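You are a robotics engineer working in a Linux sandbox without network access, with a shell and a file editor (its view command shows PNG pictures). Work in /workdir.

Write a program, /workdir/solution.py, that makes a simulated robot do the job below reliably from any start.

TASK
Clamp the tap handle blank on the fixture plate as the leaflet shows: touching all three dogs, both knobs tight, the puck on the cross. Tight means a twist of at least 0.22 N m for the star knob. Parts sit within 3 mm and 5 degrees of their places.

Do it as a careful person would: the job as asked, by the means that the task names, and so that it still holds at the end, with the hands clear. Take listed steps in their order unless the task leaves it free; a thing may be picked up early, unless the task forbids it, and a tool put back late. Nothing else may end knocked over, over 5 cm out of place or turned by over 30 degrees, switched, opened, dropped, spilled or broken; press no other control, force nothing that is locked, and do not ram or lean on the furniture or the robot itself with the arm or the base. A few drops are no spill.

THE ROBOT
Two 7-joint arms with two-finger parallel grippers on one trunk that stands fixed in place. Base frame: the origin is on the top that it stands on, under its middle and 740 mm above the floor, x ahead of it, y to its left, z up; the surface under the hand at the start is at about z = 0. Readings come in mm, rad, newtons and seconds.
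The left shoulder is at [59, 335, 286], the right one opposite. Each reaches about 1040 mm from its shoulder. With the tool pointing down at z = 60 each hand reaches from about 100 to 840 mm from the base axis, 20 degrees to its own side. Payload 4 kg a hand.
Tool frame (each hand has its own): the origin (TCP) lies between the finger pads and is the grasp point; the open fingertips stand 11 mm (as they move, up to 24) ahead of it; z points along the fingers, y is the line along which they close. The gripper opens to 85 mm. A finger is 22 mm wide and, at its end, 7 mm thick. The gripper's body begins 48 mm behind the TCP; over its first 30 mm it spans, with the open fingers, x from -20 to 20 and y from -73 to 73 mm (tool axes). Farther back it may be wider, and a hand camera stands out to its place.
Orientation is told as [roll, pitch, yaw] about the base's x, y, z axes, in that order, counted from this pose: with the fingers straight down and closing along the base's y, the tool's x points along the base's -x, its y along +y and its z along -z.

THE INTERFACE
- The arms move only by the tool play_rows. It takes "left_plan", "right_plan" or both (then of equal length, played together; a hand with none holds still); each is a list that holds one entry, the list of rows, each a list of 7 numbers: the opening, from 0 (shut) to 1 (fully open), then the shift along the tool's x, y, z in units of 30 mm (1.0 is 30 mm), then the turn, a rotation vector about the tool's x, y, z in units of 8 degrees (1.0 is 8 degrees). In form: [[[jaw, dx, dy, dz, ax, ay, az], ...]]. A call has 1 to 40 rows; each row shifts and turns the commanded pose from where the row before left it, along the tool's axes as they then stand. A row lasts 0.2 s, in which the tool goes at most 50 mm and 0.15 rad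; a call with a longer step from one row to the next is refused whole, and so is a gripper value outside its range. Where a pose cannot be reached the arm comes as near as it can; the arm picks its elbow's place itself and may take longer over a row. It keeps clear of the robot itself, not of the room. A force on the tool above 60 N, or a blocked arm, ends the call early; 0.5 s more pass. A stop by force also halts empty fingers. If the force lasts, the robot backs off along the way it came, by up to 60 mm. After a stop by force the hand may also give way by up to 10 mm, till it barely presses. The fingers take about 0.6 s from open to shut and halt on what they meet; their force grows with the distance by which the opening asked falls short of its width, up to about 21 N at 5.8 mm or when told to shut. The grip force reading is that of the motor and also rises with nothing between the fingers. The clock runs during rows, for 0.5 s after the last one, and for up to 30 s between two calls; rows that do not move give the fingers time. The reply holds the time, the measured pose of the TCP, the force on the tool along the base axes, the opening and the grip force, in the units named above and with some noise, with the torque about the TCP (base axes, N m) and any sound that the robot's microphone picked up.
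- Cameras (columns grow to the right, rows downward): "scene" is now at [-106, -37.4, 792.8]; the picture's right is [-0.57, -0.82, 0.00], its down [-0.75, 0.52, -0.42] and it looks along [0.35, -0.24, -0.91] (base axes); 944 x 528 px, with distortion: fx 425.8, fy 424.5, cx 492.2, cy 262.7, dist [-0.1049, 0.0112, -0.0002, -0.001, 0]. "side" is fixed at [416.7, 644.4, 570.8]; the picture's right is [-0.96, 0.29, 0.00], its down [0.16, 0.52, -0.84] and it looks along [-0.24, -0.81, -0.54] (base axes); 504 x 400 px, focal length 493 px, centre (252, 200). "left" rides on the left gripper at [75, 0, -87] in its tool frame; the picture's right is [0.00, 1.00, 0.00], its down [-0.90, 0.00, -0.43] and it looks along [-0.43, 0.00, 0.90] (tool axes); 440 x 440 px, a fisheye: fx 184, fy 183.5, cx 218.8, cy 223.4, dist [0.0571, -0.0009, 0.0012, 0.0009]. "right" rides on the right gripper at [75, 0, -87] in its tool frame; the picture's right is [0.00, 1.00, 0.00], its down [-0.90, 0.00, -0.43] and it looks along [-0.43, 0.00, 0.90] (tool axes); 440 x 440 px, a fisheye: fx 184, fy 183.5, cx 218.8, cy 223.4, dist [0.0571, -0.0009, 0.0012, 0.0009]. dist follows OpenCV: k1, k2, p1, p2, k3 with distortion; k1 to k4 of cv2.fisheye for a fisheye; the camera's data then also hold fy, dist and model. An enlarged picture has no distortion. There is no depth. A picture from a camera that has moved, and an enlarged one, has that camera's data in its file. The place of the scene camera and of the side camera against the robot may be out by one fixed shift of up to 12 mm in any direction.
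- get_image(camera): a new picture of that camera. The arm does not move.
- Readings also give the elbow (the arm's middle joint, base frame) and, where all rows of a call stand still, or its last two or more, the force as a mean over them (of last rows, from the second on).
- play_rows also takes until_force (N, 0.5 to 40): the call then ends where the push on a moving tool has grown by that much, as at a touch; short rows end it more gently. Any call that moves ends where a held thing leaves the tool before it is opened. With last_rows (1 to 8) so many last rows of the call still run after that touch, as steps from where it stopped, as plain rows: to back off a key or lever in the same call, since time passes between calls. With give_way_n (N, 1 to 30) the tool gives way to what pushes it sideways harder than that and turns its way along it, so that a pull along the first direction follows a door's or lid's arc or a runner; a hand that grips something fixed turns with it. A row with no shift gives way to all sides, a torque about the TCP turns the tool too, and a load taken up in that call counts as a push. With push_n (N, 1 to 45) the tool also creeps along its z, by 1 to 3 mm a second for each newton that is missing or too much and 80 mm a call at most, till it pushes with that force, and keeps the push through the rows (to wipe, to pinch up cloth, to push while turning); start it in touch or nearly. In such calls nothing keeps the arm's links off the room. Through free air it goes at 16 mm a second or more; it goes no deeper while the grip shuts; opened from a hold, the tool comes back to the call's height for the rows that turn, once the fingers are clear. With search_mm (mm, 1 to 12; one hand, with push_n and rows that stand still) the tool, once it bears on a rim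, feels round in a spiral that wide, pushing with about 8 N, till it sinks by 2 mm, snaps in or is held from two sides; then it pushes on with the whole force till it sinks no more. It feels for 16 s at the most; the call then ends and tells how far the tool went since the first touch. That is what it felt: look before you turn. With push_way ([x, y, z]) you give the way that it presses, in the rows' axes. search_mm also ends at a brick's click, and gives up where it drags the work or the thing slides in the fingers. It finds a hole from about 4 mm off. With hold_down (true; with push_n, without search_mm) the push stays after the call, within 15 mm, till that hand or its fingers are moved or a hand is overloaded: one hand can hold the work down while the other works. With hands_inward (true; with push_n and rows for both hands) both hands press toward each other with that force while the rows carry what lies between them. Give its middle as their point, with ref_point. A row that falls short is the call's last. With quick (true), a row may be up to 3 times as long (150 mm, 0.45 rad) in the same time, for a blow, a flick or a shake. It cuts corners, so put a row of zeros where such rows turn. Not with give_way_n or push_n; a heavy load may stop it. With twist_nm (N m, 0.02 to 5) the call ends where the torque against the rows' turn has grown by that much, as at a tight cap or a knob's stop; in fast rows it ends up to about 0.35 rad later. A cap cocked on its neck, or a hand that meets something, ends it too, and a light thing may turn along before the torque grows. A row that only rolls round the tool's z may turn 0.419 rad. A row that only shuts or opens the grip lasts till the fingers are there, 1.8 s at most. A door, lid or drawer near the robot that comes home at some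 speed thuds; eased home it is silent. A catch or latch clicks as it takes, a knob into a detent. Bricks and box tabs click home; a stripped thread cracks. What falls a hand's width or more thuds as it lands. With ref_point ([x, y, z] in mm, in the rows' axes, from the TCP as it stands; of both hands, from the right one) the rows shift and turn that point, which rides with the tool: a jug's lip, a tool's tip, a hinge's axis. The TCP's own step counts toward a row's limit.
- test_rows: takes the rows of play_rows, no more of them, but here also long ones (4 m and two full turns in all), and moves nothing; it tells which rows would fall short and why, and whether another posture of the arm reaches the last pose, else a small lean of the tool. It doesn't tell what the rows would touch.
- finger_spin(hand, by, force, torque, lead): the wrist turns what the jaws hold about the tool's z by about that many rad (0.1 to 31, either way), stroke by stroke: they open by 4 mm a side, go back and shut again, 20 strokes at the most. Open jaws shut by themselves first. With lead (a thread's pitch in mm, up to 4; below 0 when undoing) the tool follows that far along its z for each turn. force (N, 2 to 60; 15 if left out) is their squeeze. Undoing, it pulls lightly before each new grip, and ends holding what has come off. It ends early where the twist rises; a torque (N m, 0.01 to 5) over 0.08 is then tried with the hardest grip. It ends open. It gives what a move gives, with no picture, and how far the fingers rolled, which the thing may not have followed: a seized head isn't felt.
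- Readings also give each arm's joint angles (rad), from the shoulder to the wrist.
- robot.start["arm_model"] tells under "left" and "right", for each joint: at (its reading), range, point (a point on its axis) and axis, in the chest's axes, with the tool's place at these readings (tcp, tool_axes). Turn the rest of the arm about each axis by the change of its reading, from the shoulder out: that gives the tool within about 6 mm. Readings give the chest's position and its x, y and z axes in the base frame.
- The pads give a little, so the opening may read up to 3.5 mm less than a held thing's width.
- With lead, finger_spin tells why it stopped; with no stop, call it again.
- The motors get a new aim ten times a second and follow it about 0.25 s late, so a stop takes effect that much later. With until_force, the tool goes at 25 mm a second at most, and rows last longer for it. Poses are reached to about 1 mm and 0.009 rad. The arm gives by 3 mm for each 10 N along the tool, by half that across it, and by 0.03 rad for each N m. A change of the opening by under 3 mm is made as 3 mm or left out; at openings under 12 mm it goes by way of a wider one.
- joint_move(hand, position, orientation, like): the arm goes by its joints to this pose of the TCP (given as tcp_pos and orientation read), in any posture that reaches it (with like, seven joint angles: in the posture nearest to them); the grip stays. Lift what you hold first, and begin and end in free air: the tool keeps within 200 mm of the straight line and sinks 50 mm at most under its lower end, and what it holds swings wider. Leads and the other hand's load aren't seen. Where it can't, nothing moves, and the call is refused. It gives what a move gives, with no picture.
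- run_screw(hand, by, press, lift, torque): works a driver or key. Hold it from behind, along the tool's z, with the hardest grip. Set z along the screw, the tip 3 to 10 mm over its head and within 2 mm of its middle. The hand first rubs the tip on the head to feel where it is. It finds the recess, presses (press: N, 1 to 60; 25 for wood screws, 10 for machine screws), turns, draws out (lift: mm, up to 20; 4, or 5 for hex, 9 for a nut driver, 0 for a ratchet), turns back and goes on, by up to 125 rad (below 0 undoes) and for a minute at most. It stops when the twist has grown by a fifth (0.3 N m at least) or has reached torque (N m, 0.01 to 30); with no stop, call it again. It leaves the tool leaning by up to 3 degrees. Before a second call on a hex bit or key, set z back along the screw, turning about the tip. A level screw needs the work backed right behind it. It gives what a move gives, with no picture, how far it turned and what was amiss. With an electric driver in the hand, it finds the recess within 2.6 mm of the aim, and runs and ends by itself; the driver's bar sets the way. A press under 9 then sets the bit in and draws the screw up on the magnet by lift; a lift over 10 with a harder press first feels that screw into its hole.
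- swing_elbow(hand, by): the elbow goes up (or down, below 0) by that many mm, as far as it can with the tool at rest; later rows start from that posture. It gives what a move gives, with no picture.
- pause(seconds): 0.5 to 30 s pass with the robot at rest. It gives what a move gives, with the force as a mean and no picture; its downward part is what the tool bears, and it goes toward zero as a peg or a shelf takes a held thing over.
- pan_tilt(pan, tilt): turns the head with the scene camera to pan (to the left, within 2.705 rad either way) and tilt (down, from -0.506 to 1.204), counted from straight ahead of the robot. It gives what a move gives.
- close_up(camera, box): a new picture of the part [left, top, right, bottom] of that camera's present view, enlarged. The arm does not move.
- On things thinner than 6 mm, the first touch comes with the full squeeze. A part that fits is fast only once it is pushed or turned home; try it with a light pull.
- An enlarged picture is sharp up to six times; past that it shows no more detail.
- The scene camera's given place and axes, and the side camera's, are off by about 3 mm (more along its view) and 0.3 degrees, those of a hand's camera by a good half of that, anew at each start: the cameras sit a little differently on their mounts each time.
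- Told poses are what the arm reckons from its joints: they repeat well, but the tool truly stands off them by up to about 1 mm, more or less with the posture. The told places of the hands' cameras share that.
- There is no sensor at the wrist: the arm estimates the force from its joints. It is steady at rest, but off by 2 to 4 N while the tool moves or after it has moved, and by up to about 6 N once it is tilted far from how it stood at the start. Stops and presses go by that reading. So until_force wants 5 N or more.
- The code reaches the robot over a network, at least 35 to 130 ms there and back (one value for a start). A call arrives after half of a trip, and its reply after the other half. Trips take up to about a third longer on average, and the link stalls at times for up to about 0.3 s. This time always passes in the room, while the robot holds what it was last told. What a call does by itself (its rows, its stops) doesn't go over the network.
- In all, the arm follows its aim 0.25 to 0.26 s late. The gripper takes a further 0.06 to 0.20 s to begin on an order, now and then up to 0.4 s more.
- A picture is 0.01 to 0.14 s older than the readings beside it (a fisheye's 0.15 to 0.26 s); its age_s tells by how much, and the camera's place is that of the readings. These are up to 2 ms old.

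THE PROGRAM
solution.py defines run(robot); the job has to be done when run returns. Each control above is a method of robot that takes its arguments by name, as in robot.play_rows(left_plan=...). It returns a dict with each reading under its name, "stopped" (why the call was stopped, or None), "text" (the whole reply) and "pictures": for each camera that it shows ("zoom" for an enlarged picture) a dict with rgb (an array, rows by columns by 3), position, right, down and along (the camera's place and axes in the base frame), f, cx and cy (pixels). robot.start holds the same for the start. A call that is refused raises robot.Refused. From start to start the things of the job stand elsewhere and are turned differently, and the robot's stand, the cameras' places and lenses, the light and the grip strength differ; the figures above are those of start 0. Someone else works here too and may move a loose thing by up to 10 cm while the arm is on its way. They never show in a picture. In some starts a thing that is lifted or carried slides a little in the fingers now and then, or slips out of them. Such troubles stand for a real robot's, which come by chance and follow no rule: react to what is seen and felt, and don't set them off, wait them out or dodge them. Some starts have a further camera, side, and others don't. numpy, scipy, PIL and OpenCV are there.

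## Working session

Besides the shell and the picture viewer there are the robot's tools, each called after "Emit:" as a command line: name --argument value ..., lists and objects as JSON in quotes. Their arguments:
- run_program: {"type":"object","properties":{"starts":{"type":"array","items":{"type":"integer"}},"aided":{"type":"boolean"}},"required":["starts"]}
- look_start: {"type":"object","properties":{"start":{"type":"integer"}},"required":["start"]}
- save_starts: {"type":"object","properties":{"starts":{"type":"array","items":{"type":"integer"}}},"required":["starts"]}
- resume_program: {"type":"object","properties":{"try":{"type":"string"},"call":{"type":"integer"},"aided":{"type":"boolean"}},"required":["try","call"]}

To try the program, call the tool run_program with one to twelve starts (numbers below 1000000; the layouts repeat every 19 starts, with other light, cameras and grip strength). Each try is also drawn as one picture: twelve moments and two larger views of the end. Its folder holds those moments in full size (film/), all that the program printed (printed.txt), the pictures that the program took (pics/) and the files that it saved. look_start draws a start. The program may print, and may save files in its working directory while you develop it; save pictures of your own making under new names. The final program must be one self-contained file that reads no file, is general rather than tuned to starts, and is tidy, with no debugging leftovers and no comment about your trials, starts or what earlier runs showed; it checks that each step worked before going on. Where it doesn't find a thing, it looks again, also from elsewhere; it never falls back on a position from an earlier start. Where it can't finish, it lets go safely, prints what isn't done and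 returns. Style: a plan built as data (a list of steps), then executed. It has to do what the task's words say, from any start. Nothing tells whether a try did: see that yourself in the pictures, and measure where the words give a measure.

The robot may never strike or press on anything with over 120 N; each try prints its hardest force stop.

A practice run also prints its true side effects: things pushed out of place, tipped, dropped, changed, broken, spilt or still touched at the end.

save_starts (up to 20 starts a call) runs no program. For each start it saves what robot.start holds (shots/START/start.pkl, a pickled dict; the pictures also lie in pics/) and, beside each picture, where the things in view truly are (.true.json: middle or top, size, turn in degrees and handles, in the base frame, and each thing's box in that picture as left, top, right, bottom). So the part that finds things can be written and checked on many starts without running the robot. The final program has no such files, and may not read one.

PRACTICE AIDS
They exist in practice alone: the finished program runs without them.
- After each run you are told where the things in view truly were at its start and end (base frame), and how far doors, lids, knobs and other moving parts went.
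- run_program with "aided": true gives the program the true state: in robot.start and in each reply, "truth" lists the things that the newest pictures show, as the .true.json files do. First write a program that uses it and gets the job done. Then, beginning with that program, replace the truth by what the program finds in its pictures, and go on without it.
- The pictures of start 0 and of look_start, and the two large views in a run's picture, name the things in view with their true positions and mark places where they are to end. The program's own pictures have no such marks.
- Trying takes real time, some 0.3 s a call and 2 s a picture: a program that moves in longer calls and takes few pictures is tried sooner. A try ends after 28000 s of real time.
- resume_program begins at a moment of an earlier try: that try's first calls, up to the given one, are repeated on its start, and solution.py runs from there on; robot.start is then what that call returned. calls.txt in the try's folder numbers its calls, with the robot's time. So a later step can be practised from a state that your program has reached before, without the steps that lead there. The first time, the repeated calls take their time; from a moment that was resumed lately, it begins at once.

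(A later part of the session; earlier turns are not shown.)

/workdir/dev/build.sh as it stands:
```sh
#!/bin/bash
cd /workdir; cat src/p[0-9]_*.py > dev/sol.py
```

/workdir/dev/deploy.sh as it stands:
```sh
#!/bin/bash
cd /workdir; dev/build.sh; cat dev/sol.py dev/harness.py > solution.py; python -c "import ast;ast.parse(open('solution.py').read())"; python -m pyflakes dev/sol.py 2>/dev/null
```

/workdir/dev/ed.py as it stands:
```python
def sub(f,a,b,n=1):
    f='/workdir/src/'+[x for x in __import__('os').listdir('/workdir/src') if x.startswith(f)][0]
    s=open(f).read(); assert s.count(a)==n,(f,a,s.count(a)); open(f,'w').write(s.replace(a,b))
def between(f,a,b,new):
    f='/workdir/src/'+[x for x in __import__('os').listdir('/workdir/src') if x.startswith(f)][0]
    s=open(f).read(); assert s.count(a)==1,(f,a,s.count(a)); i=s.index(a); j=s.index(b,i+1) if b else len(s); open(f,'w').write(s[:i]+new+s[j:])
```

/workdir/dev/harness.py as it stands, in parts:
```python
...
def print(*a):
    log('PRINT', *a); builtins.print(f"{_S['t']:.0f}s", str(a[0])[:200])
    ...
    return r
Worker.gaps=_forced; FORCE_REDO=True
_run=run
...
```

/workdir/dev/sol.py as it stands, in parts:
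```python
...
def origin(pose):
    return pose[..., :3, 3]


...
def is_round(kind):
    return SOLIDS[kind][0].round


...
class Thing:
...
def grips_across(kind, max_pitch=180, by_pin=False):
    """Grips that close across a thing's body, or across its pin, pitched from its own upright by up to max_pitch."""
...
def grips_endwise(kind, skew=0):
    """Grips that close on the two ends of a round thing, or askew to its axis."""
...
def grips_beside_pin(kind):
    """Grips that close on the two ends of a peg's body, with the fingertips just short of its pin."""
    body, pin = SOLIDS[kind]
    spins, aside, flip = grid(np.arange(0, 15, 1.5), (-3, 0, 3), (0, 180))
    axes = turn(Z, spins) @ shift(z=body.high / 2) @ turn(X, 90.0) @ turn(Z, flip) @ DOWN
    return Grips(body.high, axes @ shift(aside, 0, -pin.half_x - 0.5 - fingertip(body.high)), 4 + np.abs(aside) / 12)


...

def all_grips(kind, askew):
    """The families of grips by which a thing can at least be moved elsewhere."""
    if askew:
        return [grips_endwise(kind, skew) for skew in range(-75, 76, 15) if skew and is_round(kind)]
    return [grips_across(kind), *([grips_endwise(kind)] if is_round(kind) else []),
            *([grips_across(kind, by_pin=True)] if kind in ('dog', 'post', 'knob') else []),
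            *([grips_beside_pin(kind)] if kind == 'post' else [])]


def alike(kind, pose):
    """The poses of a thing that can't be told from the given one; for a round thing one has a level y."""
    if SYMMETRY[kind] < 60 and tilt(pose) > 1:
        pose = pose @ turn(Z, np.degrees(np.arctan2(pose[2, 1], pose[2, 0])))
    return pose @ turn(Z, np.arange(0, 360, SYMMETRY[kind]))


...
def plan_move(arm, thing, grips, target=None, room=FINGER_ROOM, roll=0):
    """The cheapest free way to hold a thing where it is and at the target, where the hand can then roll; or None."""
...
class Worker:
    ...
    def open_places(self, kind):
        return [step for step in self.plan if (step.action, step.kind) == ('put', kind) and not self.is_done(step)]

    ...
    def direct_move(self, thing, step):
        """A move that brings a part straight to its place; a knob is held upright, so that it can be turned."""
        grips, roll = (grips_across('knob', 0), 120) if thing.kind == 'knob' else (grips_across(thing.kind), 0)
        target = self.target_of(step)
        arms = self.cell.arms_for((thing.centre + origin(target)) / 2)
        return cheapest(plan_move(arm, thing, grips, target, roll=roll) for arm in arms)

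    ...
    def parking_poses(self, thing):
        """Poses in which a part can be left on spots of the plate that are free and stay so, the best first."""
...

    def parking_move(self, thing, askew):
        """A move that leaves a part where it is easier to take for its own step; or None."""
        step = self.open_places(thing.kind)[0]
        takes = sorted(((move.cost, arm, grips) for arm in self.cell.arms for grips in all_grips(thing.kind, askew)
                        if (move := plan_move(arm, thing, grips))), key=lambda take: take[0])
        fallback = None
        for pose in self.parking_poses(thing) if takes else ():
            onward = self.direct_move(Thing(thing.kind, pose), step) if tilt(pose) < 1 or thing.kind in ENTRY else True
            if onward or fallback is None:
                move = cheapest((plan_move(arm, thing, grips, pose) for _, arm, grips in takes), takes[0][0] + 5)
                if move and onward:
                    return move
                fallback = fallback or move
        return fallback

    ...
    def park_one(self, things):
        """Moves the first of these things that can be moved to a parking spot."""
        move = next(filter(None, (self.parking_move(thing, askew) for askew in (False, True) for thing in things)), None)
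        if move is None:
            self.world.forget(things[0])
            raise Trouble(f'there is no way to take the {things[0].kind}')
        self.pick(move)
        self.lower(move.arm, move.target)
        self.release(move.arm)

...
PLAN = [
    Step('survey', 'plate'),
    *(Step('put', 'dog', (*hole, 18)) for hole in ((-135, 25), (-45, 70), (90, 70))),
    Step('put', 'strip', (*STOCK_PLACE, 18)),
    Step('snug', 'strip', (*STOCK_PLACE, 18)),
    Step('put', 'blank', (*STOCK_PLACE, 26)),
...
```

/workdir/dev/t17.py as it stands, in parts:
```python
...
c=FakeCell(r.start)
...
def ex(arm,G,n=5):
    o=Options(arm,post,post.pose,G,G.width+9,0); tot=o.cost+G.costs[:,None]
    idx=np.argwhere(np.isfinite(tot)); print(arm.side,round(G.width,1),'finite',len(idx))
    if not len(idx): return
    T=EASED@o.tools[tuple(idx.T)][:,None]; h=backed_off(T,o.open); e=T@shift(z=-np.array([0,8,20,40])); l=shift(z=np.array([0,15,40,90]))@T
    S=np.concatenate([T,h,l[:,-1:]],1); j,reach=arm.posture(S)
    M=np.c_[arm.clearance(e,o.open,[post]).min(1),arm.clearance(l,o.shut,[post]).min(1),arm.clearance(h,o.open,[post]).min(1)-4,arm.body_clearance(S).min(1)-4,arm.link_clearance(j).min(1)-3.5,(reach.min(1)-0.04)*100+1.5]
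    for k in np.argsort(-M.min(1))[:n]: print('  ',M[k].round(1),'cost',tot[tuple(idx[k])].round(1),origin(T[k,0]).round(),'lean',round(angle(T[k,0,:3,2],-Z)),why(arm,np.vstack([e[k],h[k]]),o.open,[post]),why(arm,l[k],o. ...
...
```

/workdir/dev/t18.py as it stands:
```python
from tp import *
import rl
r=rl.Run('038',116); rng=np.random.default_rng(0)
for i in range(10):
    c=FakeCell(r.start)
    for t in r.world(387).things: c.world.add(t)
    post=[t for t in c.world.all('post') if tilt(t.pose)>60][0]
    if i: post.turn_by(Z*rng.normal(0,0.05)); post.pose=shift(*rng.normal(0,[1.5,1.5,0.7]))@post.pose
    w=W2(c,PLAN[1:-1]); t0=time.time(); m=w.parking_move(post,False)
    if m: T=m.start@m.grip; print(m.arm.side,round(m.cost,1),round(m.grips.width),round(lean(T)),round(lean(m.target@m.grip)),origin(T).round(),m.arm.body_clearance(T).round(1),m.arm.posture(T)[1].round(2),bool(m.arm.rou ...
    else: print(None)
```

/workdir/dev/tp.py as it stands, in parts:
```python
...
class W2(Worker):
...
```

```bash
cd /workdir/dev; cat > t20.py <<'EOF'
exec(open('t17.py').read().split("for arm in c.arms:\n    pass")[0])
arm=c.arms[0]; G=grips_beside_pin('post')
ex(arm,G,12)
m=plan_move(arm,post,G); print(m and m.cost)
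w=W2(c,PLAN[1:-1]); step=w.open_places('post')[0]
for p in list(w.parking_poses(post))[:16]:
    m=plan_move(arm,post,G,p); o=w.direct_move(Thing('post',p),step); print(origin(p),p[:3,2],m and m.cost, o and o.cost)
m=w.parking_move(post,False); print(m.cost,m.grips.width,origin(m.target))
EOF
python t20.py
```

```text
[ 81.7 264.6  11.4] [-1.   0.1  0. ] [ 60.  329.9 285.8]
left 32 finite 50
   [ 5.3  4.7  7.6  7.6 16.5  4.9] cost 9.7 [ 81. 246.  35.] lean 36 {'column': 5.3} {'column': 4.7}
   [ 5.   4.4 13.4  9.8 16.5  2.7] cost 9.8 [ 81. 246.  36.] lean 35 {'column': 5.0} {'column': 4.4}
   [ 3.2  2.5  4.5  4.5 16.5  6.4] cost 11.5 [ 81. 247.  36.] lean 38 {'column': 3.2} {'column': 2.5}
   [ 2.9  2.2 10.3  8.  16.5  4.2] cost 12.0 [ 81. 248.  37.] lean 36 {'column': 2.9} {'column': 2.2}
   [ 2.6  2.  16.1  7.4 16.5  1.9] cost 12.4 [ 81. 249.  37.] lean 35 {'column': 2.6} {'column': 2.0}
   [ 5.5  4.9  1.8  1.8 16.5  7.2] cost 9.6 [ 81. 245.  35.] lean 38 {'mast': 5.8, 'column': 5.5} {'column': 4.9}
   [ 3.5  2.8 -1.4 -1.4 16.5  8.6] cost 11.2 [ 81. 247.  36.] lean 39 {'mast': 2.6, 'column': 3.5} {'column': 2.8}
   [ 5.8  5.1 -4.1 -4.1 16.5  9.4] cost 9.5 [ 81. 244.  34.] lean 39 {'mast': -0.1, 'column': 5.8} {'column': 5.1}
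   [ 3.8  3.1 -7.3 -7.3 16.5 10.9] cost 10.9 [ 81. 246.  35.] lean 41 {'mast': -3.3, 'column': 3.8} {'column': 3.1}
   [ 6.1  5.4 -9.9 -9.9 16.5 11.6] cost 9.4 [ 81. 244.  34.] lean 41 {'mast': -5.9, 'column': 6.1} {'column': 5.4}
   [  4.1   3.4 -13.3 -13.3  16.5  13.1] cost 10.6 [ 81. 246.  35.] lean 42 {'mast': -9.3, 'column': 4.1} {'column': 3.4}
   [  6.3   5.6 -15.6 -15.6  16.5  13.8] cost 9.4 [ 81. 243.  33.] lean 42 {'mast': -11.6, 'column': 6.3} {'column': 5.6}
9.663577407300252
[ 176.9 -106.4   29. ] [-0. -1.  0.] 10.866383617475975 None
[176.9 -61.4  29. ] [-0. -1.  0.] 10.849611056246443 None
[ 165.6 -111.    29. ] [ 0.7 -0.7  0. ] 10.868401344448177 None
[165.6 -66.   29. ] [ 0.7 -0.7  0. ] 11.012465843379417 None
[ 160.9 -122.4   29. ] [ 1. -0.  0.] None 11.696951463251706
[160.9 -77.4  29. ] [ 1. -0.  0.] None 11.671317405120677
[ 165.6 -133.7   29. ] [0.7 0.7 0. ] 11.111962971674508 15.790370770303696
[165.6 -88.7  29. ] [0.7 0.7 0. ] 11.774276774183036 None
[ 176.9 -138.4   29. ] [0. 1. 0.] 10.927012260446588 None
[176.9 -93.4  29. ] [0. 1. 0.] 10.909306442714644 None
[ 188.2 -133.7   29. ] [-0.7  0.7  0. ] 10.928693363392235 None
[188.2 -88.7  29. ] [-0.7  0.7  0. ] 10.929700624382761 None
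[ 192.9 -122.4   29. ] [-1.  0.  0.] 10.914708940575162 None
[192.9 -77.4  29. ] [-1.  0.  0.] 10.903372915826397 None
[ 188.2 -111.    29. ] [-0.7 -0.7  0. ] 10.885776016353718 None
[188.2 -66.   29. ] [-0.7 -0.7  0. ] 10.871616814263271 None
17.189489568191878 9.5 [ 160.9 -122.4   29. ]
```

```bash
cd /workdir; cat > /tmp/e.py <<'EOF'
import sys; sys.path.insert(0,'/workdir/dev')
from ed import *
between('p6',"def all_grips(kind, askew):","def alike(kind, pose):",'''def all_grips(kind, last_resort):
    """The families of grips by which a thing can at least be moved elsewhere: the sound ones, or the poor ones."""
    sound, poor = [grips_across(kind)], []
    if is_round(kind):
        sound.append(grips_endwise(kind))
        poor += [grips_endwise(kind, skew) for skew in range(-75, 76, 15) if skew]
    if kind in ('dog', 'knob'):
        sound.append(grips_across(kind, by_pin=True))
    if kind == 'post':
        sound.append(grips_beside_pin(kind))
        poor.append(grips_across(kind, by_pin=True))
    return poor if last_resort else sound


''')
sub('p8',"def parking_move(self, thing, askew):","def parking_move(self, thing, last_resort):")
sub('p8',"all_grips(thing.kind, askew)","all_grips(thing.kind, last_resort)")
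sub('p8',"(self.parking_move(thing, askew) for askew in (False, True) for thing in things)","(self.parking_move(thing, last) for last in (False, True) for thing in things)")
EOF
python /tmp/e.py; bash dev/build.sh; sed -n '/def all_grips/,/def backed_off/p' src/p6*; cd dev; timeout 500 python t18.py; (timeout 560 python tp.py 0 > o0.txt & timeout 560 python tp.py 1 > o1.txt; wait); cat o0.txt o1.txt
```

```text
def all_grips(kind, last_resort):
    """The families of grips by which a thing can at least be moved elsewhere: the sound ones, or the poor ones."""
    sound, poor = [grips_across(kind)], []
    if is_round(kind):
        sound.append(grips_endwise(kind))
        poor += [grips_endwise(kind, skew) for skew in range(-75, 76, 15) if skew]
    if kind in ('dog', 'knob'):
        sound.append(grips_across(kind, by_pin=True))
    if kind == 'post':
        sound.append(grips_beside_pin(kind))
        poor.append(grips_across(kind, by_pin=True))
    return poor if last_resort else sound


def alike(kind, pose):
    """The poses of a thing that can't be told from the given one; for a round thing one has a level y."""
    if SYMMETRY[kind] < 60 and tilt(pose) > 1:
        pose = pose @ turn(Z, np.degrees(np.arctan2(pose[2, 1], pose[2, 0])))
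    return pose @ turn(Z, np.arange(0, 360, SYMMETRY[kind]))


def backed_off(tools, balls):
left 11.2 32 36 6 [ 83. 246.  33.] 13.7 0.07 True 2.5
left 11.9 32 36 6 [ 83. 247.  33.] 13.1 0.07 True 2.6
left 14.1 32 38 8 [ 83. 247.  33.] 11.1 0.09 True 2.7
left 11.2 32 36 6 [ 80. 245.  33.] 13.7 0.08 True 2.7
left 11.9 32 36 6 [ 80. 244.  32.] 10.8 0.07 True 2.7
left 12.3 32 36 6 [ 82. 246.  34.] 12.1 0.07 True 2.7
left 10.8 32 35 5 [ 85. 245.  34.] 13.4 0.06 True 2.7
left 14.9 32 39 9 [ 84. 248.  35.] 13.0 0.11 True 2.1
left 10.8 32 35 5 [ 83. 245.  33.] 13.6 0.06 True 2.7
left 11.6 32 36 6 [ 83. 246.  33.] 12.8 0.07 True 2.7
0 dogR4(15>15) dogR3(15>15) dogL4(15>15) stripR5(8>8) SN[r1/0 r3/15 r3/15 r3/15] blankR3(16>16) SN[r1/0 r3/15 r3/15 r3/15] postR2(0>0) postR12(45>45) barR14(0>0) PARK:barR8(16>16) barR4(8>8) knobR1(0>0) knobR2(0>0) SN[r2/0 r3/15 r3/15 r3/15] SQr1/0 SQr1/0 tightr240 tightr240 puckR3(15>15) 5.8
2 dogL4(15>15) dogL2(15>15) dogL2(0>0) stripR4(8>8) SN[r0/0 r2/15 r3/15 r2/15] blankR2(8>8) SN[r0/0 r2/15 r3/15 r2/15] postR2(15>15) PARK:postL11(35>5)E postL16(45>45) barR5(8>8) barR5(16>16) knobR1(0>0) knobL3(0>0) SN[l1/0 r2/15 r3/15 r2/15] SQr1/0 SQl1/0 tightl240 tightl240 puckL2(0>0) 10.3
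4 dogL3(0>0) dogL2(0>0) dogL1(0>0) stripR4(8>8) SN[r0/0 r2/15 r2/15 r2/15] blankR2(16>16) SN[r0/0 r2/15 r2/15 r2/15] postR3(15>15) postR8(35>30) barR5(16>16) barR4(8>8) knobR2(0>0) knobL3(0>0) SN[l0/0 l3/15 l1/0 l0/0] SQl1/0 SQl0/0 tightl240 tightl240 puckR5(0>0) 5.7
6 dogL4(15>15) dogL3(15>15) dogL1(0>0) stripR5(8>8) SN[r0/0 r3/15 r2/15 r2/15] blankR3(16>16) SN[r0/0 r3/15 r2/15 r2/15] postR2(15>15) postL4(15>15) barR5(16>16) barR7(16>16) knobR1(0>0) knobL2(0>0) SN[l1/0 l4/15 l1/0 l0/0] SQl1/0 SQl2/0 tightl240 tightl240 puckL3(0>0) 4.1
8 dogL3(15>15) dogR4(15>15) PARK:dogR3(1>15) dogL15(30>60) stripR6(8>8) SN[r1/0 r2/15 r3/15 r3/15] blankR3(16>16) SN[r1/0 r2/15 r3/15 r3/15] postR5(13>30) PARK:postR4(5>15) postL13(30>60) barL1(0>0) barL1(0>0) knobL3(0>0) knobL1(0>0) SN[l0/0 l2/15 l0/0 l0/0] SQl1/0 SQl3/0 tightl240 tightl240 puckL5(11>30) 10.5
10 dogL4(15>15) dogL3(15>15) dogL3(15>15) stripR5(8>8) SN[r1/0 r2/15 r2/15 r2/15] blankR2(16>16) SN[r1/0 r2/15 r2/15 r2/15] postR1(0>0) PARK:postR4(10>10)E postL14(45>45) barR14(8>8) PARK:barR8(16>16) barR3(8>8) knobR1(0>0) knobR1(0>0) SN[r1/0 r2/15 r2/15 r2/15] SQr1/0 SQr1/0 tightr240 tightr240 puckR2(0>0) 10.2
12 dogR3(0>0) dogR2(0>0) dogR3(15>15) stripR3(8>8) SN[r0/0 r2/0 r2/15 r2/0] blankR4(8>8) SN[r0/0 r2/0 r2/15 r2/0] postR2(0>0) PARK:postR4(0>0) postL14(30>60) barL1(0>0) barR4(0>0) knobL3(0>0) knobL2(0>0) SN[l0/0 l2/15 l0/0 l0/0] SQl1/0 SQl2/0 tightl240 tightl240 puckL5(17>30) 9.7
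14 dogR3(0>0) dogR9(5>45) PARK:dogR8(15>0)E dogL16(30>60) stripR5(8>8) SN[r1/0 r2/0 r2/15 r2/15] blankR3(16>16) SN[r1/0 r2/0 r2/15 r2/15] PARK:postL4(0>0) postR14(30>60) PARK:postR3(0>15) postL15(30>60) barL2(0>0) barL2(0>0) knobL2(0>0) knobL2(0>0) SN[l0/0 l2/15 l1/0 l0/0] SQl1/0 SQl0/0 tightl240 tightl240 puckL5(24>15) 13.9
16 dogR4(15>15) dogR2(15>15) dogR3(15>15) stripR5(8>8) SN[r1/0 r5/30 r3/15 r3/15] blankR4(16>16) SN[r1/0 r5/30 r3/15 r3/15] postR3(15>15) postL3(15>15) barR4(8>8) barR7(24>24) knobR2(0>0) knobL2(6>0) SN[l1/0 l3/15 r3/15 r4/15] SQr3/0 SQl3/15 tightl240 tightl120 puckR5(11>30) 4.2
18 dogR3(0>0) dogR2(0>0) PARK:dogL7(15>15) dogL12(45>45) stripR4(8>8) SN[r0/0 r2/15 r2/15 r2/0] blankR2(8>8) SN[r0/0 r2/15 r2/15 r2/0] postR3(0>0) postR4(15>15) barR5(16>16) barR3(8>8) knobR1(0>0) knobR2(0>0) SN[r0/0 r2/15 r2/15 r2/0] SQr1/0 SQr4/15 tightr240 tightr240 PARK:puckL11(31>38) puckL2(0>0) 10.1
1 dogL5(15>15) dogL2(15>15) dogR4(15>15) stripR4(8>8) SN[r0/0 r2/15 r3/15 r2/15] blankR3(16>16) SN[r0/0 r2/15 r3/15 r2/15] PARK:postR10(29>21) postL14(45>45) postR16(29>60) barR3(8>8) barR6(16>16) knobR1(0>0) knobL3(0>0) SN[l1/0 r2/15 r3/15 r2/15] SQr1/0 SQl1/0 tightl240 tightl240 puckL3(19>15) 11.6
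3 dogL3(0>0) dogL3(15>15) PARK:dogR5(0>15) dogL18(30>60) stripR4(8>8) SN[r0/0 r2/15 r2/15 r2/15] blankR2(16>16) SN[r0/0 r2/15 r2/15 r2/15] postR3(15>15) postL3(0>0) barR5(16>16) barR4(8>8) knobR12(0>0) PARK:knobL8(26>30) knobL1(0>0) SN[l1/0 l3/15 l1/0 l0/0] SQl1/0 SQl0/0 tightl240 tightl240 puckL3(19>15) 6.0
5 dogL3(0>0) dogR4(0>0) PARK:dogR4(3>15) dogL13(45>45) stripR4(8>8) SN[r0/0 r2/15 r2/15 r2/15] blankR3(16>16) SN[r0/0 r2/15 r2/15 r2/15] postR3(15>15) PARK:postL6(18>0) postL14(45>45) barR3(8>8) barR5(16>16) knobR1(0>0) knobL3(0>0) SN[l0/0 l3/15 l1/0 l0/0] SQl1/0 SQl0/0 tightl240 tightl240 puckL2(0>0) 11.2
7 dogL5(15>15) dogL2(0>0) dogL2(0>0) stripR5(8>8) SN[r1/0 r4/30 r3/15 r3/15] blankR4(16>16) SN[r1/0 r4/30 r3/15 r3/15] postR15(47>45) PARK:postR8(20>29)E postL18(45>45) barR4(16>16) barR8(24>24) knobR2(0>0) knobL3(0>0) SN[l1/0 l3/15 r3/15 r4/15] SQr3/0 SQl3/15 tightl240 tightl120 puckL6(15>15) 11.8
9 dogL4(15>15) dogL4(15>15) dogL2(15>15) stripR4(8>8) SN[r1/0 r2/15 r1/0 r1/0] blankR2(8>8) SN[r1/0 r2/15 r1/0 r1/0] postR3(15>15) postR2(15>15) barR4(8>8) barR2(8>8) knobL4(0>0) knobL2(0>0) SN[l2/0 l3/15 l0/0 l0/0] SQl1/0 SQl0/0 tightl240 tightl240 puckL9(21>45) 4.0
11 dogL3(0>0) dogL5(15>15) dogR7(19>30) stripR4(8>8) SN[r0/0 r2/15 r2/15 r2/15] blankR3(16>16) SN[r0/0 r2/15 r2/15 r2/15] postR3(15>15) PARK:postL6(8>0) postL15(45>45) barR5(16>16) barR4(8>8) knobR11(0>0) PARK:knobR6(26>30) knobL2(0>0) SN[l0/0 l3/15 l1/0 l0/0] SQl1/0 SQl0/0 tightl240 tightl240 puckL2(0>0) 9.4
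13 dogL5(15>15) dogL3(15>15) dogL2(0>0) stripR5(8>8) SN[r1/0 r3/15 r2/15 r2/15] blankR3(16>16) SN[r1/0 r3/15 r2/15 r2/15] postR4(15>15) postR6(12>30) barR4(8>8) barR4(16>16) knobR1(0>0) knobL2(0>0) SN[l0/0 l3/15 r2/15 r3/15] SQr2/15 SQr4/30 tightr240 tightl240 puckR3(0>0) 3.8
15 dogL4(15>15) dogL2(15>15) dogL2(0>0) stripR5(8>8) SN[r1/0 r5/30 r3/15 r3/15] blankR4(16>16) SN[r1/0 r5/30 r3/15 r3/15] postR3(15>15) PARK:postR7(12>32)E postL18(45>45) barR4(8>8) barR7(24>24) knobR3(0>0) knobL3(0>0) SN[l1/0 l3/15 r3/15 r4/15] SQr3/0 SQl3/15 tightl240 tightl120 puckL3(0>0) 9.8
17 dogL4(15>15) dogL2(15>15) dogL9(41>30) stripR4(8>8) SN[r0/0 r2/15 r3/15 r2/15] blankR3(16>16) SN[r0/0 r2/15 r3/15 r2/15] postR2(15>15) PARK:postR4(0>15) postL17(30>60) barR3(8>8) barR6(16>16) knobR1(0>0) knobL4(0>0) SN[l2/15 r3/15 r3/15 r2/15] SQr1/0 SQl1/0 tightl240 tightl240 puckR5(15>15) 8.5
```

```bash
cd /workdir; sed -i 's/FORCE_REDO=True/FORCE_REDO=False/' dev/harness.py; bash dev/deploy.sh; python -c "print([s%19 for s in (135,151,105,128)])"
```

```text
[2, 18, 10, 14]
```

Emit:
run_program --starts '[135,151,105,128]' --aided true

```text
start 135: the program ran to its end; ended at 510 s after 362 calls; force stops 0; side effects: none; picture: runs/039_start135/film.png
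truly, at the start (base frame, mm): fixture plate middle [220.0, -100.0, 35.0], turned -90.0 degrees; brass stop dog middle [284.0, 282.0, 30.0], turned 72.0 degrees; brass stop dog middle [279.0, 244.0, 30.0], turned 173.0 degrees; brass stop dog middle [269.0, 104.0, 30.0], turned -154.0 degrees; fiberboard spoil strip middle [315.0, -543.0, 26.0], turned -2.0 degrees; walnut tap handle blank middle [317.0, -456.0, 34.0], turned -2.0 degrees; touch-off puck middle [322.0, 105.0, 20.0], turned -11.0 degrees; heel post middle [90.0, 264.0, 11.0], turned -93.0 degrees; clamp bar middle [260.0, -376.0, 28.0], turned -92.0 degrees; heel post middle [271.0, 146.0, 35.0], turned -169.0 degrees; clamp bar middle [380.0, -379.0, 28.0], turned -92.0 degrees; star knob middle [364.0, 263.0, 24.0], turned -146.0 degrees; star knob middle [218.0, 136.0, 24.0], turned 83.0 degrees; fixture leaflet middle [497.0, -71.0, 133.0], turned -86.0 degrees; green t-shirt middle [498.0, 678.0, 48.0], its own corners (two of the hem, then the upper outer ends) [[592.0, 686.0, 7.0], [487.0, 659.0, 6.0], [578.0, 807.0, 16.0], [567.0, 618.0, 5.0]], the middle of its top edge [387.0, 710.0, 9.0], 12% lying open; shirt tub middle [490.0, 700.0, 43.0], turned -90.0 degrees
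truly, at the end (base frame, mm): fixture plate middle [220.0, -99.0, 35.0], turned -90.0 degrees; brass stop dog middle [290.0, -55.0, 22.0], turned -29.0 degrees; brass stop dog middle [245.0, 36.0, 22.0], turned 74.0 degrees; brass stop dog middle [291.0, -190.0, 22.0], turned 136.0 degrees; fiberboard spoil strip middle [255.0, -97.0, 22.0], turned 90.0 degrees; walnut tap handle blank middle [255.0, -97.0, 38.0], turned 90.0 degrees; touch-off puck middle [322.0, 105.0, 20.0], turned -11.0 degrees; heel post middle [72.0, 274.0, 11.0], turned -83.0 degrees; clamp bar middle [260.0, -376.0, 28.0], turned -92.0 degrees; heel post middle [155.0, -10.0, 27.0], turned 89.0 degrees; clamp bar middle [380.0, -379.0, 28.0], turned -92.0 degrees; star knob middle [364.0, 263.0, 24.0], turned -146.0 degrees; star knob middle [218.0, 136.0, 24.0], turned 83.0 degrees; blue towel middle [122.0, -697.0, 24.0], its own corners [[118.0, -642.0, 1.0], [-6.0, -675.0, 15.0], [117.0, -745.0, 48.0], [249.0, -610.0, 1.0]], 22% lying open; folded green t-shirt middle [93.0, 716.0, 29.0], turned -89.0 degrees; folded green t-shirt middle [110.0, 721.0, 9.0], turned -91.0 degrees
458s Trouble with "put the post at (90, -65)": the fingers closed to 0 mm, which is not the width of the post
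467s Trouble with "put the post at (90, -65)": there is no way to take the post
470s Trouble with "put the post at (90, -65)": there is no way to take the post
475s Trouble with "put the post at (90, -65)": there is no way to take the post
479s Trouble with "put the post at (90, -65)": there is no way to take the post
482s Trouble with "put the post at (90, -65)": there is no way to take the post
486s Trouble with "put the post at (90, -65)": there is no way to take the post
490s Trouble with "put the post at (90, -65)": there is no way to take the post
494s Trouble with "put the post at (90, -65)": there is no way to take the post
498s Trouble with "put the post at (90, -65)": there is no way to take the post
502s Trouble with "put the post at (90, -65)": there is no way to take the post
506s Trouble with "put the post at (90, -65)": there is no way to take the post
510s Not done: put the post at (90, -65); put the bar at (-90, -20); put the bar at (90, -20); put the knob at (-90, -20); put the knob at (90, -20); snug the blank at (-2.4, 34.9); square the bar at (-90,
sim 510s real 834s cpu 37s calls 362 pics 112 mem 221

start 151: the program ran to its end; ended at 1352 s after 854 calls; force stops 0; side effects: none; picture: runs/039_start151/film.png
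truly, at the start (base frame, mm): fixture plate middle [270.0, -100.0, 35.0], turned -90.0 degrees; brass stop dog middle [169.0, 242.0, 18.0], turned 7.0 degrees; brass stop dog middle [160.0, 174.0, 13.0], turned 102.0 degrees; brass stop dog middle [246.0, 192.0, 30.0], turned -72.0 degrees; fiberboard spoil strip middle [289.0, -501.0, 26.0], turned -1.0 degrees; walnut tap handle blank middle [291.0, -414.0, 34.0], turned -1.0 degrees; touch-off puck middle [278.0, 74.0, 14.0], turned -12.0 degrees; heel post middle [200.0, 296.0, 35.0], turned -66.0 degrees; clamp bar middle [232.0, -336.0, 28.0], turned -91.0 degrees; heel post middle [333.0, 121.0, 35.0], turned -146.0 degrees; clamp bar middle [352.0, -337.0, 28.0], turned -91.0 degrees; star knob middle [418.0, 115.0, 12.0], turned 66.0 degrees; star knob middle [321.0, 177.0, 24.0], turned -90.0 degrees; fixture leaflet middle [568.0, -43.0, 133.0], turned -88.0 degrees; pin board middle [290.0, 200.0, 14.0], turned -90.0 degrees; green t-shirt middle [548.0, 678.0, 48.0], its own corners (two of the hem, then the upper outer ends) [[642.0, 686.0, 7.0], [537.0, 659.0, 6.0], [628.0, 807.0, 16.0], [617.0, 618.0, 5.0]], the middle of its top edge [437.0, 710.0, 9.0], 12% lying open
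truly, at the end (base frame, mm): fixture plate middle [270.0, -99.0, 35.0], turned -90.0 degrees; brass stop dog middle [340.0, -190.0, 22.0], turned 124.0 degrees; brass stop dog middle [341.0, -55.0, 22.0], turned 9.0 degrees; brass stop dog middle [295.0, 36.0, 22.0], turned -52.0 degrees; fiberboard spoil strip middle [305.0, -98.0, 22.0], turned 90.0 degrees; walnut tap handle blank middle [305.0, -97.0, 38.0], turned 90.0 degrees; touch-off puck middle [306.0, -98.0, 58.0], turned 24.0 degrees; heel post middle [205.0, -189.0, 27.0], turned 19.0 degrees; clamp bar middle [246.0, -189.0, 56.0], turned -90.0 degrees; heel post middle [206.0, -9.0, 27.0], turned -106.0 degrees; clamp bar middle [247.0, -10.0, 56.0], turned -90.0 degrees; star knob middle [250.0, -189.0, 73.0], turned 46.0 degrees; star knob middle [250.0, -9.0, 73.0], turned -70.0 degrees; blue towel middle [172.0, -697.0, 24.0], its own corners [[168.0, -642.0, 1.0], [44.0, -675.0, 15.0], [167.0, -745.0, 48.0], [299.0, -610.0, 1.0]], 22% lying open; folded green t-shirt middle [143.0, 716.0, 29.0], turned -89.0 degrees; folded green t-shirt middle [160.0, 721.0, 9.0], turned -91.0 degrees
279s Trouble with "put the dog at (-45, 70)": the dog slipped out of the fingers
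563s Trouble with "put the blank at (-2.4, 34.9)": the blank slipped out of the fingers
1333s Trouble with "put the puck at (-2.4, 34.9)": the puck slipped out of the fingers
1351s The blank is clamped.
sim 1351s real 2138s cpu 72s calls 854 pics 220 mem 221

start 105: the program ran to its end; ended at 1081 s after 808 calls; force stops 0; side effects: none; picture: runs/039_start105/film.png
truly, at the start (base frame, mm): fixture plate middle [265.0, -97.0, 35.0], turned 170.0 degrees; brass stop dog middle [240.0, 176.0, 30.0], turned -84.0 degrees; brass stop dog middle [180.0, 62.0, 30.0], turned -179.0 degrees; brass stop dog middle [265.0, 112.0, 30.0], turned 128.0 degrees; fiberboard spoil strip middle [300.0, -542.0, 26.0], turned 2.0 degrees; walnut tap handle blank middle [297.0, -455.0, 34.0], turned 2.0 degrees; touch-off puck middle [346.0, 55.0, 20.0], turned -170.0 degrees; heel post middle [265.0, 26.0, 11.0], turned 71.0 degrees; clamp bar middle [236.0, -379.0, 28.0], turned -88.0 degrees; heel post middle [167.0, 101.0, 23.0], turned 19.0 degrees; clamp bar middle [356.0, -376.0, 28.0], turned -88.0 degrees; star knob middle [369.0, 219.0, 24.0], turned 76.0 degrees; star knob middle [384.0, 144.0, 24.0], turned 149.0 degrees; fixture leaflet middle [574.0, -94.0, 133.0], turned -92.0 degrees; green t-shirt middle [548.0, 628.0, 48.0], its own corners (two of the hem, then the upper outer ends) [[642.0, 636.0, 7.0], [537.0, 609.0, 6.0], [628.0, 757.0, 16.0], [617.0, 568.0, 5.0]], the middle of its top edge [437.0, 660.0, 9.0], 12% lying open; pin board middle [290.0, 150.0, 14.0], turned -90.0 degrees
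truly, at the end (base frame, mm): fixture plate middle [265.0, -97.0, 35.0], turned 170.0 degrees; brass stop dog middle [164.0, -151.0, 22.0], turned -22.0 degrees; brass stop dog middle [297.0, -174.0, 22.0], turned 150.0 degrees; brass stop dog middle [394.0, -146.0, 22.0], turned 86.0 degrees; fiberboard spoil strip middle [261.0, -132.0, 22.0], turned -10.0 degrees; walnut tap handle blank middle [261.0, -132.0, 38.0], turned -10.0 degrees; touch-off puck middle [346.0, 55.0, 20.0], turned -170.0 degrees; heel post middle [188.0, -17.0, 27.0], turned -97.0 degrees; clamp bar middle [232.0, -378.0, 34.0], turned 41.0 degrees; heel post middle [365.0, -49.0, 27.0], turned -46.0 degrees; clamp bar middle [358.0, -90.0, 56.0], turned 170.0 degrees; star knob middle [369.0, 219.0, 24.0], turned 76.0 degrees; star knob middle [384.0, 144.0, 24.0], turned 149.0 degrees; folded green t-shirt middle [143.0, 666.0, 29.0], turned -89.0 degrees; blue towel middle [172.0, -747.0, 24.0], its own corners [[168.0, -692.0, 1.0], [44.0, -725.0, 15.0], [167.0, -795.0, 48.0], [299.0, -660.0, 1.0]], 22% lying open; folded green t-shirt middle [160.0, 671.0, 9.0], turned -91.0 degrees
470s Trouble with "put the bar at (-90, -20)": the bar slipped out of the fingers
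526s Trouble with "put the bar at (90, -20)": the bar slipped out of the fingers
557s Trouble with "put the bar at (90, -20)": something has moved at the bar
612s Trouble with "put the bar at (90, -20)": not found: bar
664s Trouble with "put the bar at (90, -20)": not found: bar
709s Trouble with "put the bar at (90, -20)": not found: bar
752s Trouble with "put the bar at (90, -20)": not found: bar
798s Trouble with "put the bar at (90, -20)": not found: bar
847s Trouble with "put the bar at (90, -20)": not found: bar
901s Trouble with "put the bar at (90, -20)": something has moved at the bar
970s Trouble with "put the bar at (90, -20)": not found: bar
1018s Trouble with "put the bar at (90, -20)": not found: bar
1078s Trouble with "put the bar at (90, -20)": not found: bar
1080s Not done: put the bar at (90, -20); put the knob at (-90, -20); put the knob at (90, -20); snug the blank at (-2.4, 34.9); square the bar at (-90, -20); square the bar at (90, -20); tighten the knob a
sim 1080s real 1786s cpu 118s calls 808 pics 331 mem 221

start 128: the program ran to its end; ended at 1178 s after 730 calls; force stops 0; side effects: none; picture: runs/039_start128/film.png
truly, at the start (base frame, mm): fixture plate middle [268.0, -79.0, 35.0], turned 164.0 degrees; brass stop dog middle [184.0, 353.0, 30.0], turned 92.0 degrees; brass stop dog middle [243.0, 290.0, 27.0], turned -20.0 degrees; brass stop dog middle [133.0, 228.0, 8.0], turned -96.0 degrees; fiberboard spoil strip middle [303.0, -452.0, 26.0], turned 8.0 degrees; walnut tap handle blank middle [291.0, -366.0, 34.0], turned 8.0 degrees; touch-off puck middle [279.0, 140.0, 16.0], turned -82.0 degrees; heel post middle [455.0, 248.0, 11.0], turned 85.0 degrees; clamp bar middle [221.0, -297.0, 28.0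], turned -82.0 degrees; heel post middle [138.0, 209.0, 11.0], turned 85.0 degrees; clamp bar middle [340.0, -281.0, 28.0], turned -82.0 degrees; star knob middle [392.0, 321.0, 24.0], turned -12.0 degrees; star knob middle [358.0, 189.0, 24.0], turned -145.0 degrees; fixture leaflet middle [570.0, -15.0, 133.0], turned -90.0 degrees; pin board middle [286.0, 248.0, 14.0], turned -94.0 degrees; green t-shirt middle [548.0, 728.0, 48.0], its own corners (two of the hem, then the upper outer ends) [[642.0, 736.0, 7.0], [537.0, 708.0, 6.0], [629.0, 857.0, 16.0], [617.0, 668.0, 5.0]], the middle of its top edge [438.0, 760.0, 9.0], 12% lying open
truly, at the end (base frame, mm): fixture plate middle [268.0, -79.0, 35.0], turned 164.0 degrees; brass stop dog middle [392.0, -139.0, 22.0], turned 87.0 degrees; brass stop dog middle [293.0, -159.0, 22.0], turned -27.0 degrees; brass stop dog middle [163.0, -123.0, 22.0], turned -72.0 degrees; fiberboard spoil strip middle [261.0, -114.0, 22.0], turned -16.0 degrees; walnut tap handle blank middle [262.0, -114.0, 38.0], turned -16.0 degrees; touch-off puck middle [261.0, -115.0, 58.0], turned -156.0 degrees; heel post middle [373.0, -41.0, 27.0], turned 68.0 degrees; clamp bar middle [362.0, -81.0, 56.0], turned 165.0 degrees; heel post middle [199.0, 7.0, 27.0], turned 148.0 degrees; clamp bar middle [188.0, -32.0, 56.0], turned 165.0 degrees; star knob middle [361.0, -84.0, 73.0], turned 4.0 degrees; star knob middle [187.0, -36.0, 73.0], turned 124.0 degrees; blue towel middle [172.0, -647.0, 24.0], its own corners [[167.0, -592.0, 1.0], [44.0, -625.0, 15.0], [166.0, -695.0, 48.0], [298.0, -560.0, 1.0]], 22% lying open; folded green t-shirt middle [144.0, 766.0, 29.0], turned -89.0 degrees; folded green t-shirt middle [161.0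, 771.0, 9.0], turned -91.0 degrees
1177s The blank is clamped.
sim 1177s real 1988s cpu 47s calls 730 pics 169 mem 221
```

```bash
cd /workdir; n=$(grep -n "PARK \['post" runs/039_start135/log.txt | head -1 | cut -d: -f1); sed -n "$n,$((n+42))p" runs/039_start135/log.txt | cut -c1-250; grep -n "found post" runs/039_start135/log.txt | cut -c1-200
```

```text
[ 438.5 c307]  PARK ['post [ 89.7 263.6  12.8] T86.8 h-157.4']
[ 438.5 c307]  PICK left post [ 89.7 263.6  12.8] T86.8 h-157.4 cost 15.5 width 32 lean 39 9 to [162.1 -76.1  29. ]
[ 445.4 c308]     R 21 jaw 31  -> [ 232.2 -624.9  335.7] [  0.    0.1 120.2] F [-0.3  0.2  0.2] Tz -0.18 w 31.3 j [-0.3  0.1  0.8  1.7 -0.1  1.4  0.1]  
[ 450.4 c309]     L 22 jaw 41  -> [ 85.5 186.4 113.3] [  4.3 -38.9  85.2] F [2.3 0.3 1.6] Tz 0.1 w 41.6 j [ 1.4  0.6 -0.1  2.2  0.1  1.1  0. ]  
[ 450.4 c310]    pic 90 {'camera': 'left', 'box': [178, 162, 257, 242]}
[ 450.4 c310]  REVIEW post moved [-1.3 -2.2  0. ] err [-1.7 -2.2  1.8] trueT90 yaw-93.0 [0.0, 0.0, 0.0, 0.0, 0.0, 0.59, 0.0, 0.0, 0.0, 0.0, 0.0, 0.0] lost []
[ 454.2 c312]     L 16 jaw 41 {'until_force': 7.0} -> [ 84.6 230.9  56.7] [  3.8 -38.8  89.3] F [-0.5 -2.  -0.1] Tz -0.18 w 41.6 j [ 1.4  0.7 -0.1  2.4  0.1  0.8  0. ]  
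[ 456.0 c313]     L 6 jaw 41 {'until_force': 7.0} -> [ 83.3 246.   37.2] [  4.2 -39.1  89. ] F [0.8 0.  1.1] Tz 0.12 w 41.6 j [ 1.4  0.8 -0.1  2.4  0.1  0.7 -0. ]  
[ 457.6 c314]     L 1 jaw 0  -> [ 83.5 245.5  37.3] [  4.2 -39.   89. ] F [ 1.  -0.5  1.1] Tz 0.14 w 0.0 j [ 1.4  0.8 -0.1  2.4  0.1  0.7 -0. ]  
[ 457.6 c314] PRINT Trouble with "put the post at (90, -65)": the fingers closed to 0 mm, which is not the width of the post
[ 458.6 c315]     L 1 jaw 9  -> [ 83.5 245.5  37.3] [  4.2 -39.   89. ] F [ 1.  -0.5  1. ] Tz 0.17 w 10.1 j [ 1.4  0.8 -0.1  2.4  0.1  0.7 -0. ]  
[ 460.0 c317]     L 4 jaw 9  -> [ 90.7 182.7 113.8] [  4.2 -39.   89.1] F [ 1.3 -0.6 -0.9] Tz 0.13 w 10.1 j [ 1.3  0.6 -0.1  2.2  0.1  1.1  0.1]  
[ 460.0 c317]  INSPECT post [ 88.3 261.8  12.8] T86.8 h-153.8 {'expected': True}
[ 461.8 c318]     L 6 jaw 9  -> [108.  208.  181.9] [ 23.1 -19.6  56. ] F [ 0.2 -0.5 -0.1] Tz 0.01 w 10.1 j [ 1.   0.2 -0.2  2.2  0.1  1.2  0.8]  
[ 461.8 c319]    pic 91 {'camera': 'left', 'box': [172, 141, 241, 209]}
[ 466.6 c320]     L 21 jaw 9  -> [135.8 191.7 149.1] [ -29.7    6.4 -151.8] F [ 2.5 -0.2  0.8] Tz 0.19 w 10.1 j [ 1.4  0.3  0.3  2.2 -0.   1.1 -1.6]  
[ 466.6 c321]    pic 92 {'camera': 'left', 'box': [178, 182, 246, 249]}
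[ 466.6 c321]   identify 0.52 post [ 72.3 275.   10.3] T89.6 h140.8
[ 466.6 c321]   found post [ 72.6 274.6  11.1] T89.6 h140.8 err [0.6 0.6 0.1] trueT90 yaw-84.0 [0.08]
[ 466.6 c321] STEP put the post at (90, -65) cpu 33
[ 466.6 c321]  PARK ['post [ 72.6 274.6  11.1] T89.6 h140.8']
[ 466.6 c321] PRINT Trouble with "put the post at (90, -65)": there is no way to take the post
[ 466.6 c321]  INSPECT post [ 72.6 274.6  11.1] T89.6 h140.8 {'expected': True}
[ 468.4 c322]     L 3 jaw 9  -> [ 71.3 152.5 142.2] [ -28.2   10.5 -154.6] F [ 2.8 -1.5 -0.4] Tz 0.03 w 10.1 j [ 1.6  0.4  0.2  2.2 -0.1  1.1 -1.9]  
[ 468.4 c323]    pic 93 {'camera': 'left', 'box': [162, 146, 231, 214]}
[ 470.4 c324]     L 6 jaw 9  -> [228.2 235.2 200.9] [  -8.7   12.1 -120.5] F [ 1.4 -1.   1.4] Tz 0.02 w 10.1 j [ 1.2  0.   0.5  2.3  0.2  1.1 -1.9]  
[ 470.4 c325]    pic 94 {'camera': 'left', 'box': [124, 208, 176, 263]}
[ 470.4 c325]   identify 0.45 post [ 71.8 275.    9.4] T89.5 h116.7
[ 470.4 c325]   found post [ 72.7 274.5  11.1] T89.6 h141.8 err [0.7 0.5 0.1] trueT90 yaw-83.0 [0.44]
[ 470.4 c325] STEP put the post at (90, -65) cpu 34
[ 470.4 c325]  PARK ['post [ 72.7 274.5  11.1] T89.6 h141.8']
[ 470.4 c325] PRINT Trouble with "put the post at (90, -65)": there is no way to take the post
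[ 470.4 c325]  INSPECT post [ 72.7 274.5  11.1] T89.6 h141.8 {'expected': True}
[ 472.8 c326]     L 6 jaw 9  -> [ 76.1 165.9 125.2] [ -19.    23.7 -124.9] F [ 2.1  0.  -0.1] Tz 0.09 w 10.1 j [ 1.7  0.4  0.2  2.2 -0.1  1.  -2.4]  
[ 472.8 c327]    pic 95 {'camera': 'left', 'box': [166, 141, 241, 215]}
[ 474.6 c328]     L 6 jaw 9  -> [228.9 234.3 201.1] [  -9.2   11.8 -121. ] F [ 1.2 -2.7  2. ] Tz 0.01 w 10.1 j [ 1.2  0.   0.5  2.3  0.2  1.1 -1.9]  
[ 474.6 c329]    pic 96 {'camera': 'left', 'box': [125, 208, 177, 263]}
[ 474.6 c329]   found post [ 73.1 274.1  11.1] T89.6 h141.5 err [1.1 0.1 0.1] trueT90 yaw-83.0 [0.59]
[ 474.6 c329] STEP put the post at (90, -65) cpu 34
[ 474.6 c329]  PARK ['post [ 73.1 274.1  11.1] T89.6 h141.5']
[ 474.6 c329] PRINT Trouble with "put the post at (90, -65)": there is no way to take the post
[ 474.6 c329]  INSPECT post [ 73.1 274.1  11.1] T89.6 h141.5 {'expected': True}
[ 476.7 c330]     L 6 jaw 9  -> [ 76.5 164.8 124.8] [ -19.2   23.5 -125. ] F [ 2.  -0.8  0.5] Tz 0.04 w 10.1 j [ 1.6  0.4  0.2  2.2 -0.1  1.  -2.4]  
108:[ 111.8 c70]   found post [271.8 146.3  35.7] T0.0 h-0.9 err [0.8 0.3 0.7] trueT0 yaw-169.0 [0.09]
116:[ 127.7 c75]   found post [ 89.7 263.6  12.8] T86.8 h-157.4 err [-0.3 -0.4  1.8] trueT90 yaw-93.0 [0.25]
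444:[ 438.5 c307]   found post [155.8  -9.3  27.6] T0.0 h-149.9 err [0.8 0.7 0.6] trueT0 yaw89.0 [0.75]
464:[ 466.6 c321]   found post [ 72.6 274.6  11.1] T89.6 h140.8 err [0.6 0.6 0.1] trueT90 yaw-84.0 [0.08]
474:[ 470.4 c325]   found post [ 72.7 274.5  11.1] T89.6 h141.8 err [0.7 0.5 0.1] trueT90 yaw-83.0 [0.44]
483:[ 474.6 c329]   found post [ 73.1 274.1  11.1] T89.6 h141.5 err [1.1 0.1 0.1] trueT90 yaw-83.0 [0.59]
492:[ 478.6 c333]   found post [ 72.6 274.2  11.1] T89.6 h141.4 err [0.6 0.2 0.1] trueT90 yaw-83.0 [0.57]
501:[ 482.5 c337]   found post [ 72.9 274.3  11.1] T89.6 h141.6 err [0.9 0.3 0.1] trueT90 yaw-83.0 [0.62]
510:[ 486.4 c341]   found post [ 72.5 274.4  11.1] T89.6 h141.5 err [0.5 0.4 0.1] trueT90 yaw-83.0 [0.55]
519:[ 490.4 c345]   found post [ 73.1 273.7  11.1] T89.6 h141.5 err [ 1.1 -0.3  0.1] trueT90 yaw-83.0 [0.57]
528:[ 494.4 c349]   found post [ 73.1 274.3  11.1] T89.6 h141.6 err [1.1 0.3 0.1] trueT90 yaw-83.0 [0.62]
537:[ 498.3 c353]   found post [ 72.9 274.5  11.1] T89.6 h141.6 err [0.9 0.5 0.1] trueT90 yaw-83.0 [0.61]
546:[ 502.3 c357]   found post [ 72.9 274.6  11.1] T89.6 h141.6 err [0.9 0.6 0.1] trueT90 yaw-83.0 [0.6]
555:[ 506.2 c361]   found post [ 73.6 274.5  11.1] T89.6 h141.6 err [1.6 0.5 0.1] trueT90 yaw-83.0 [0.6]
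```

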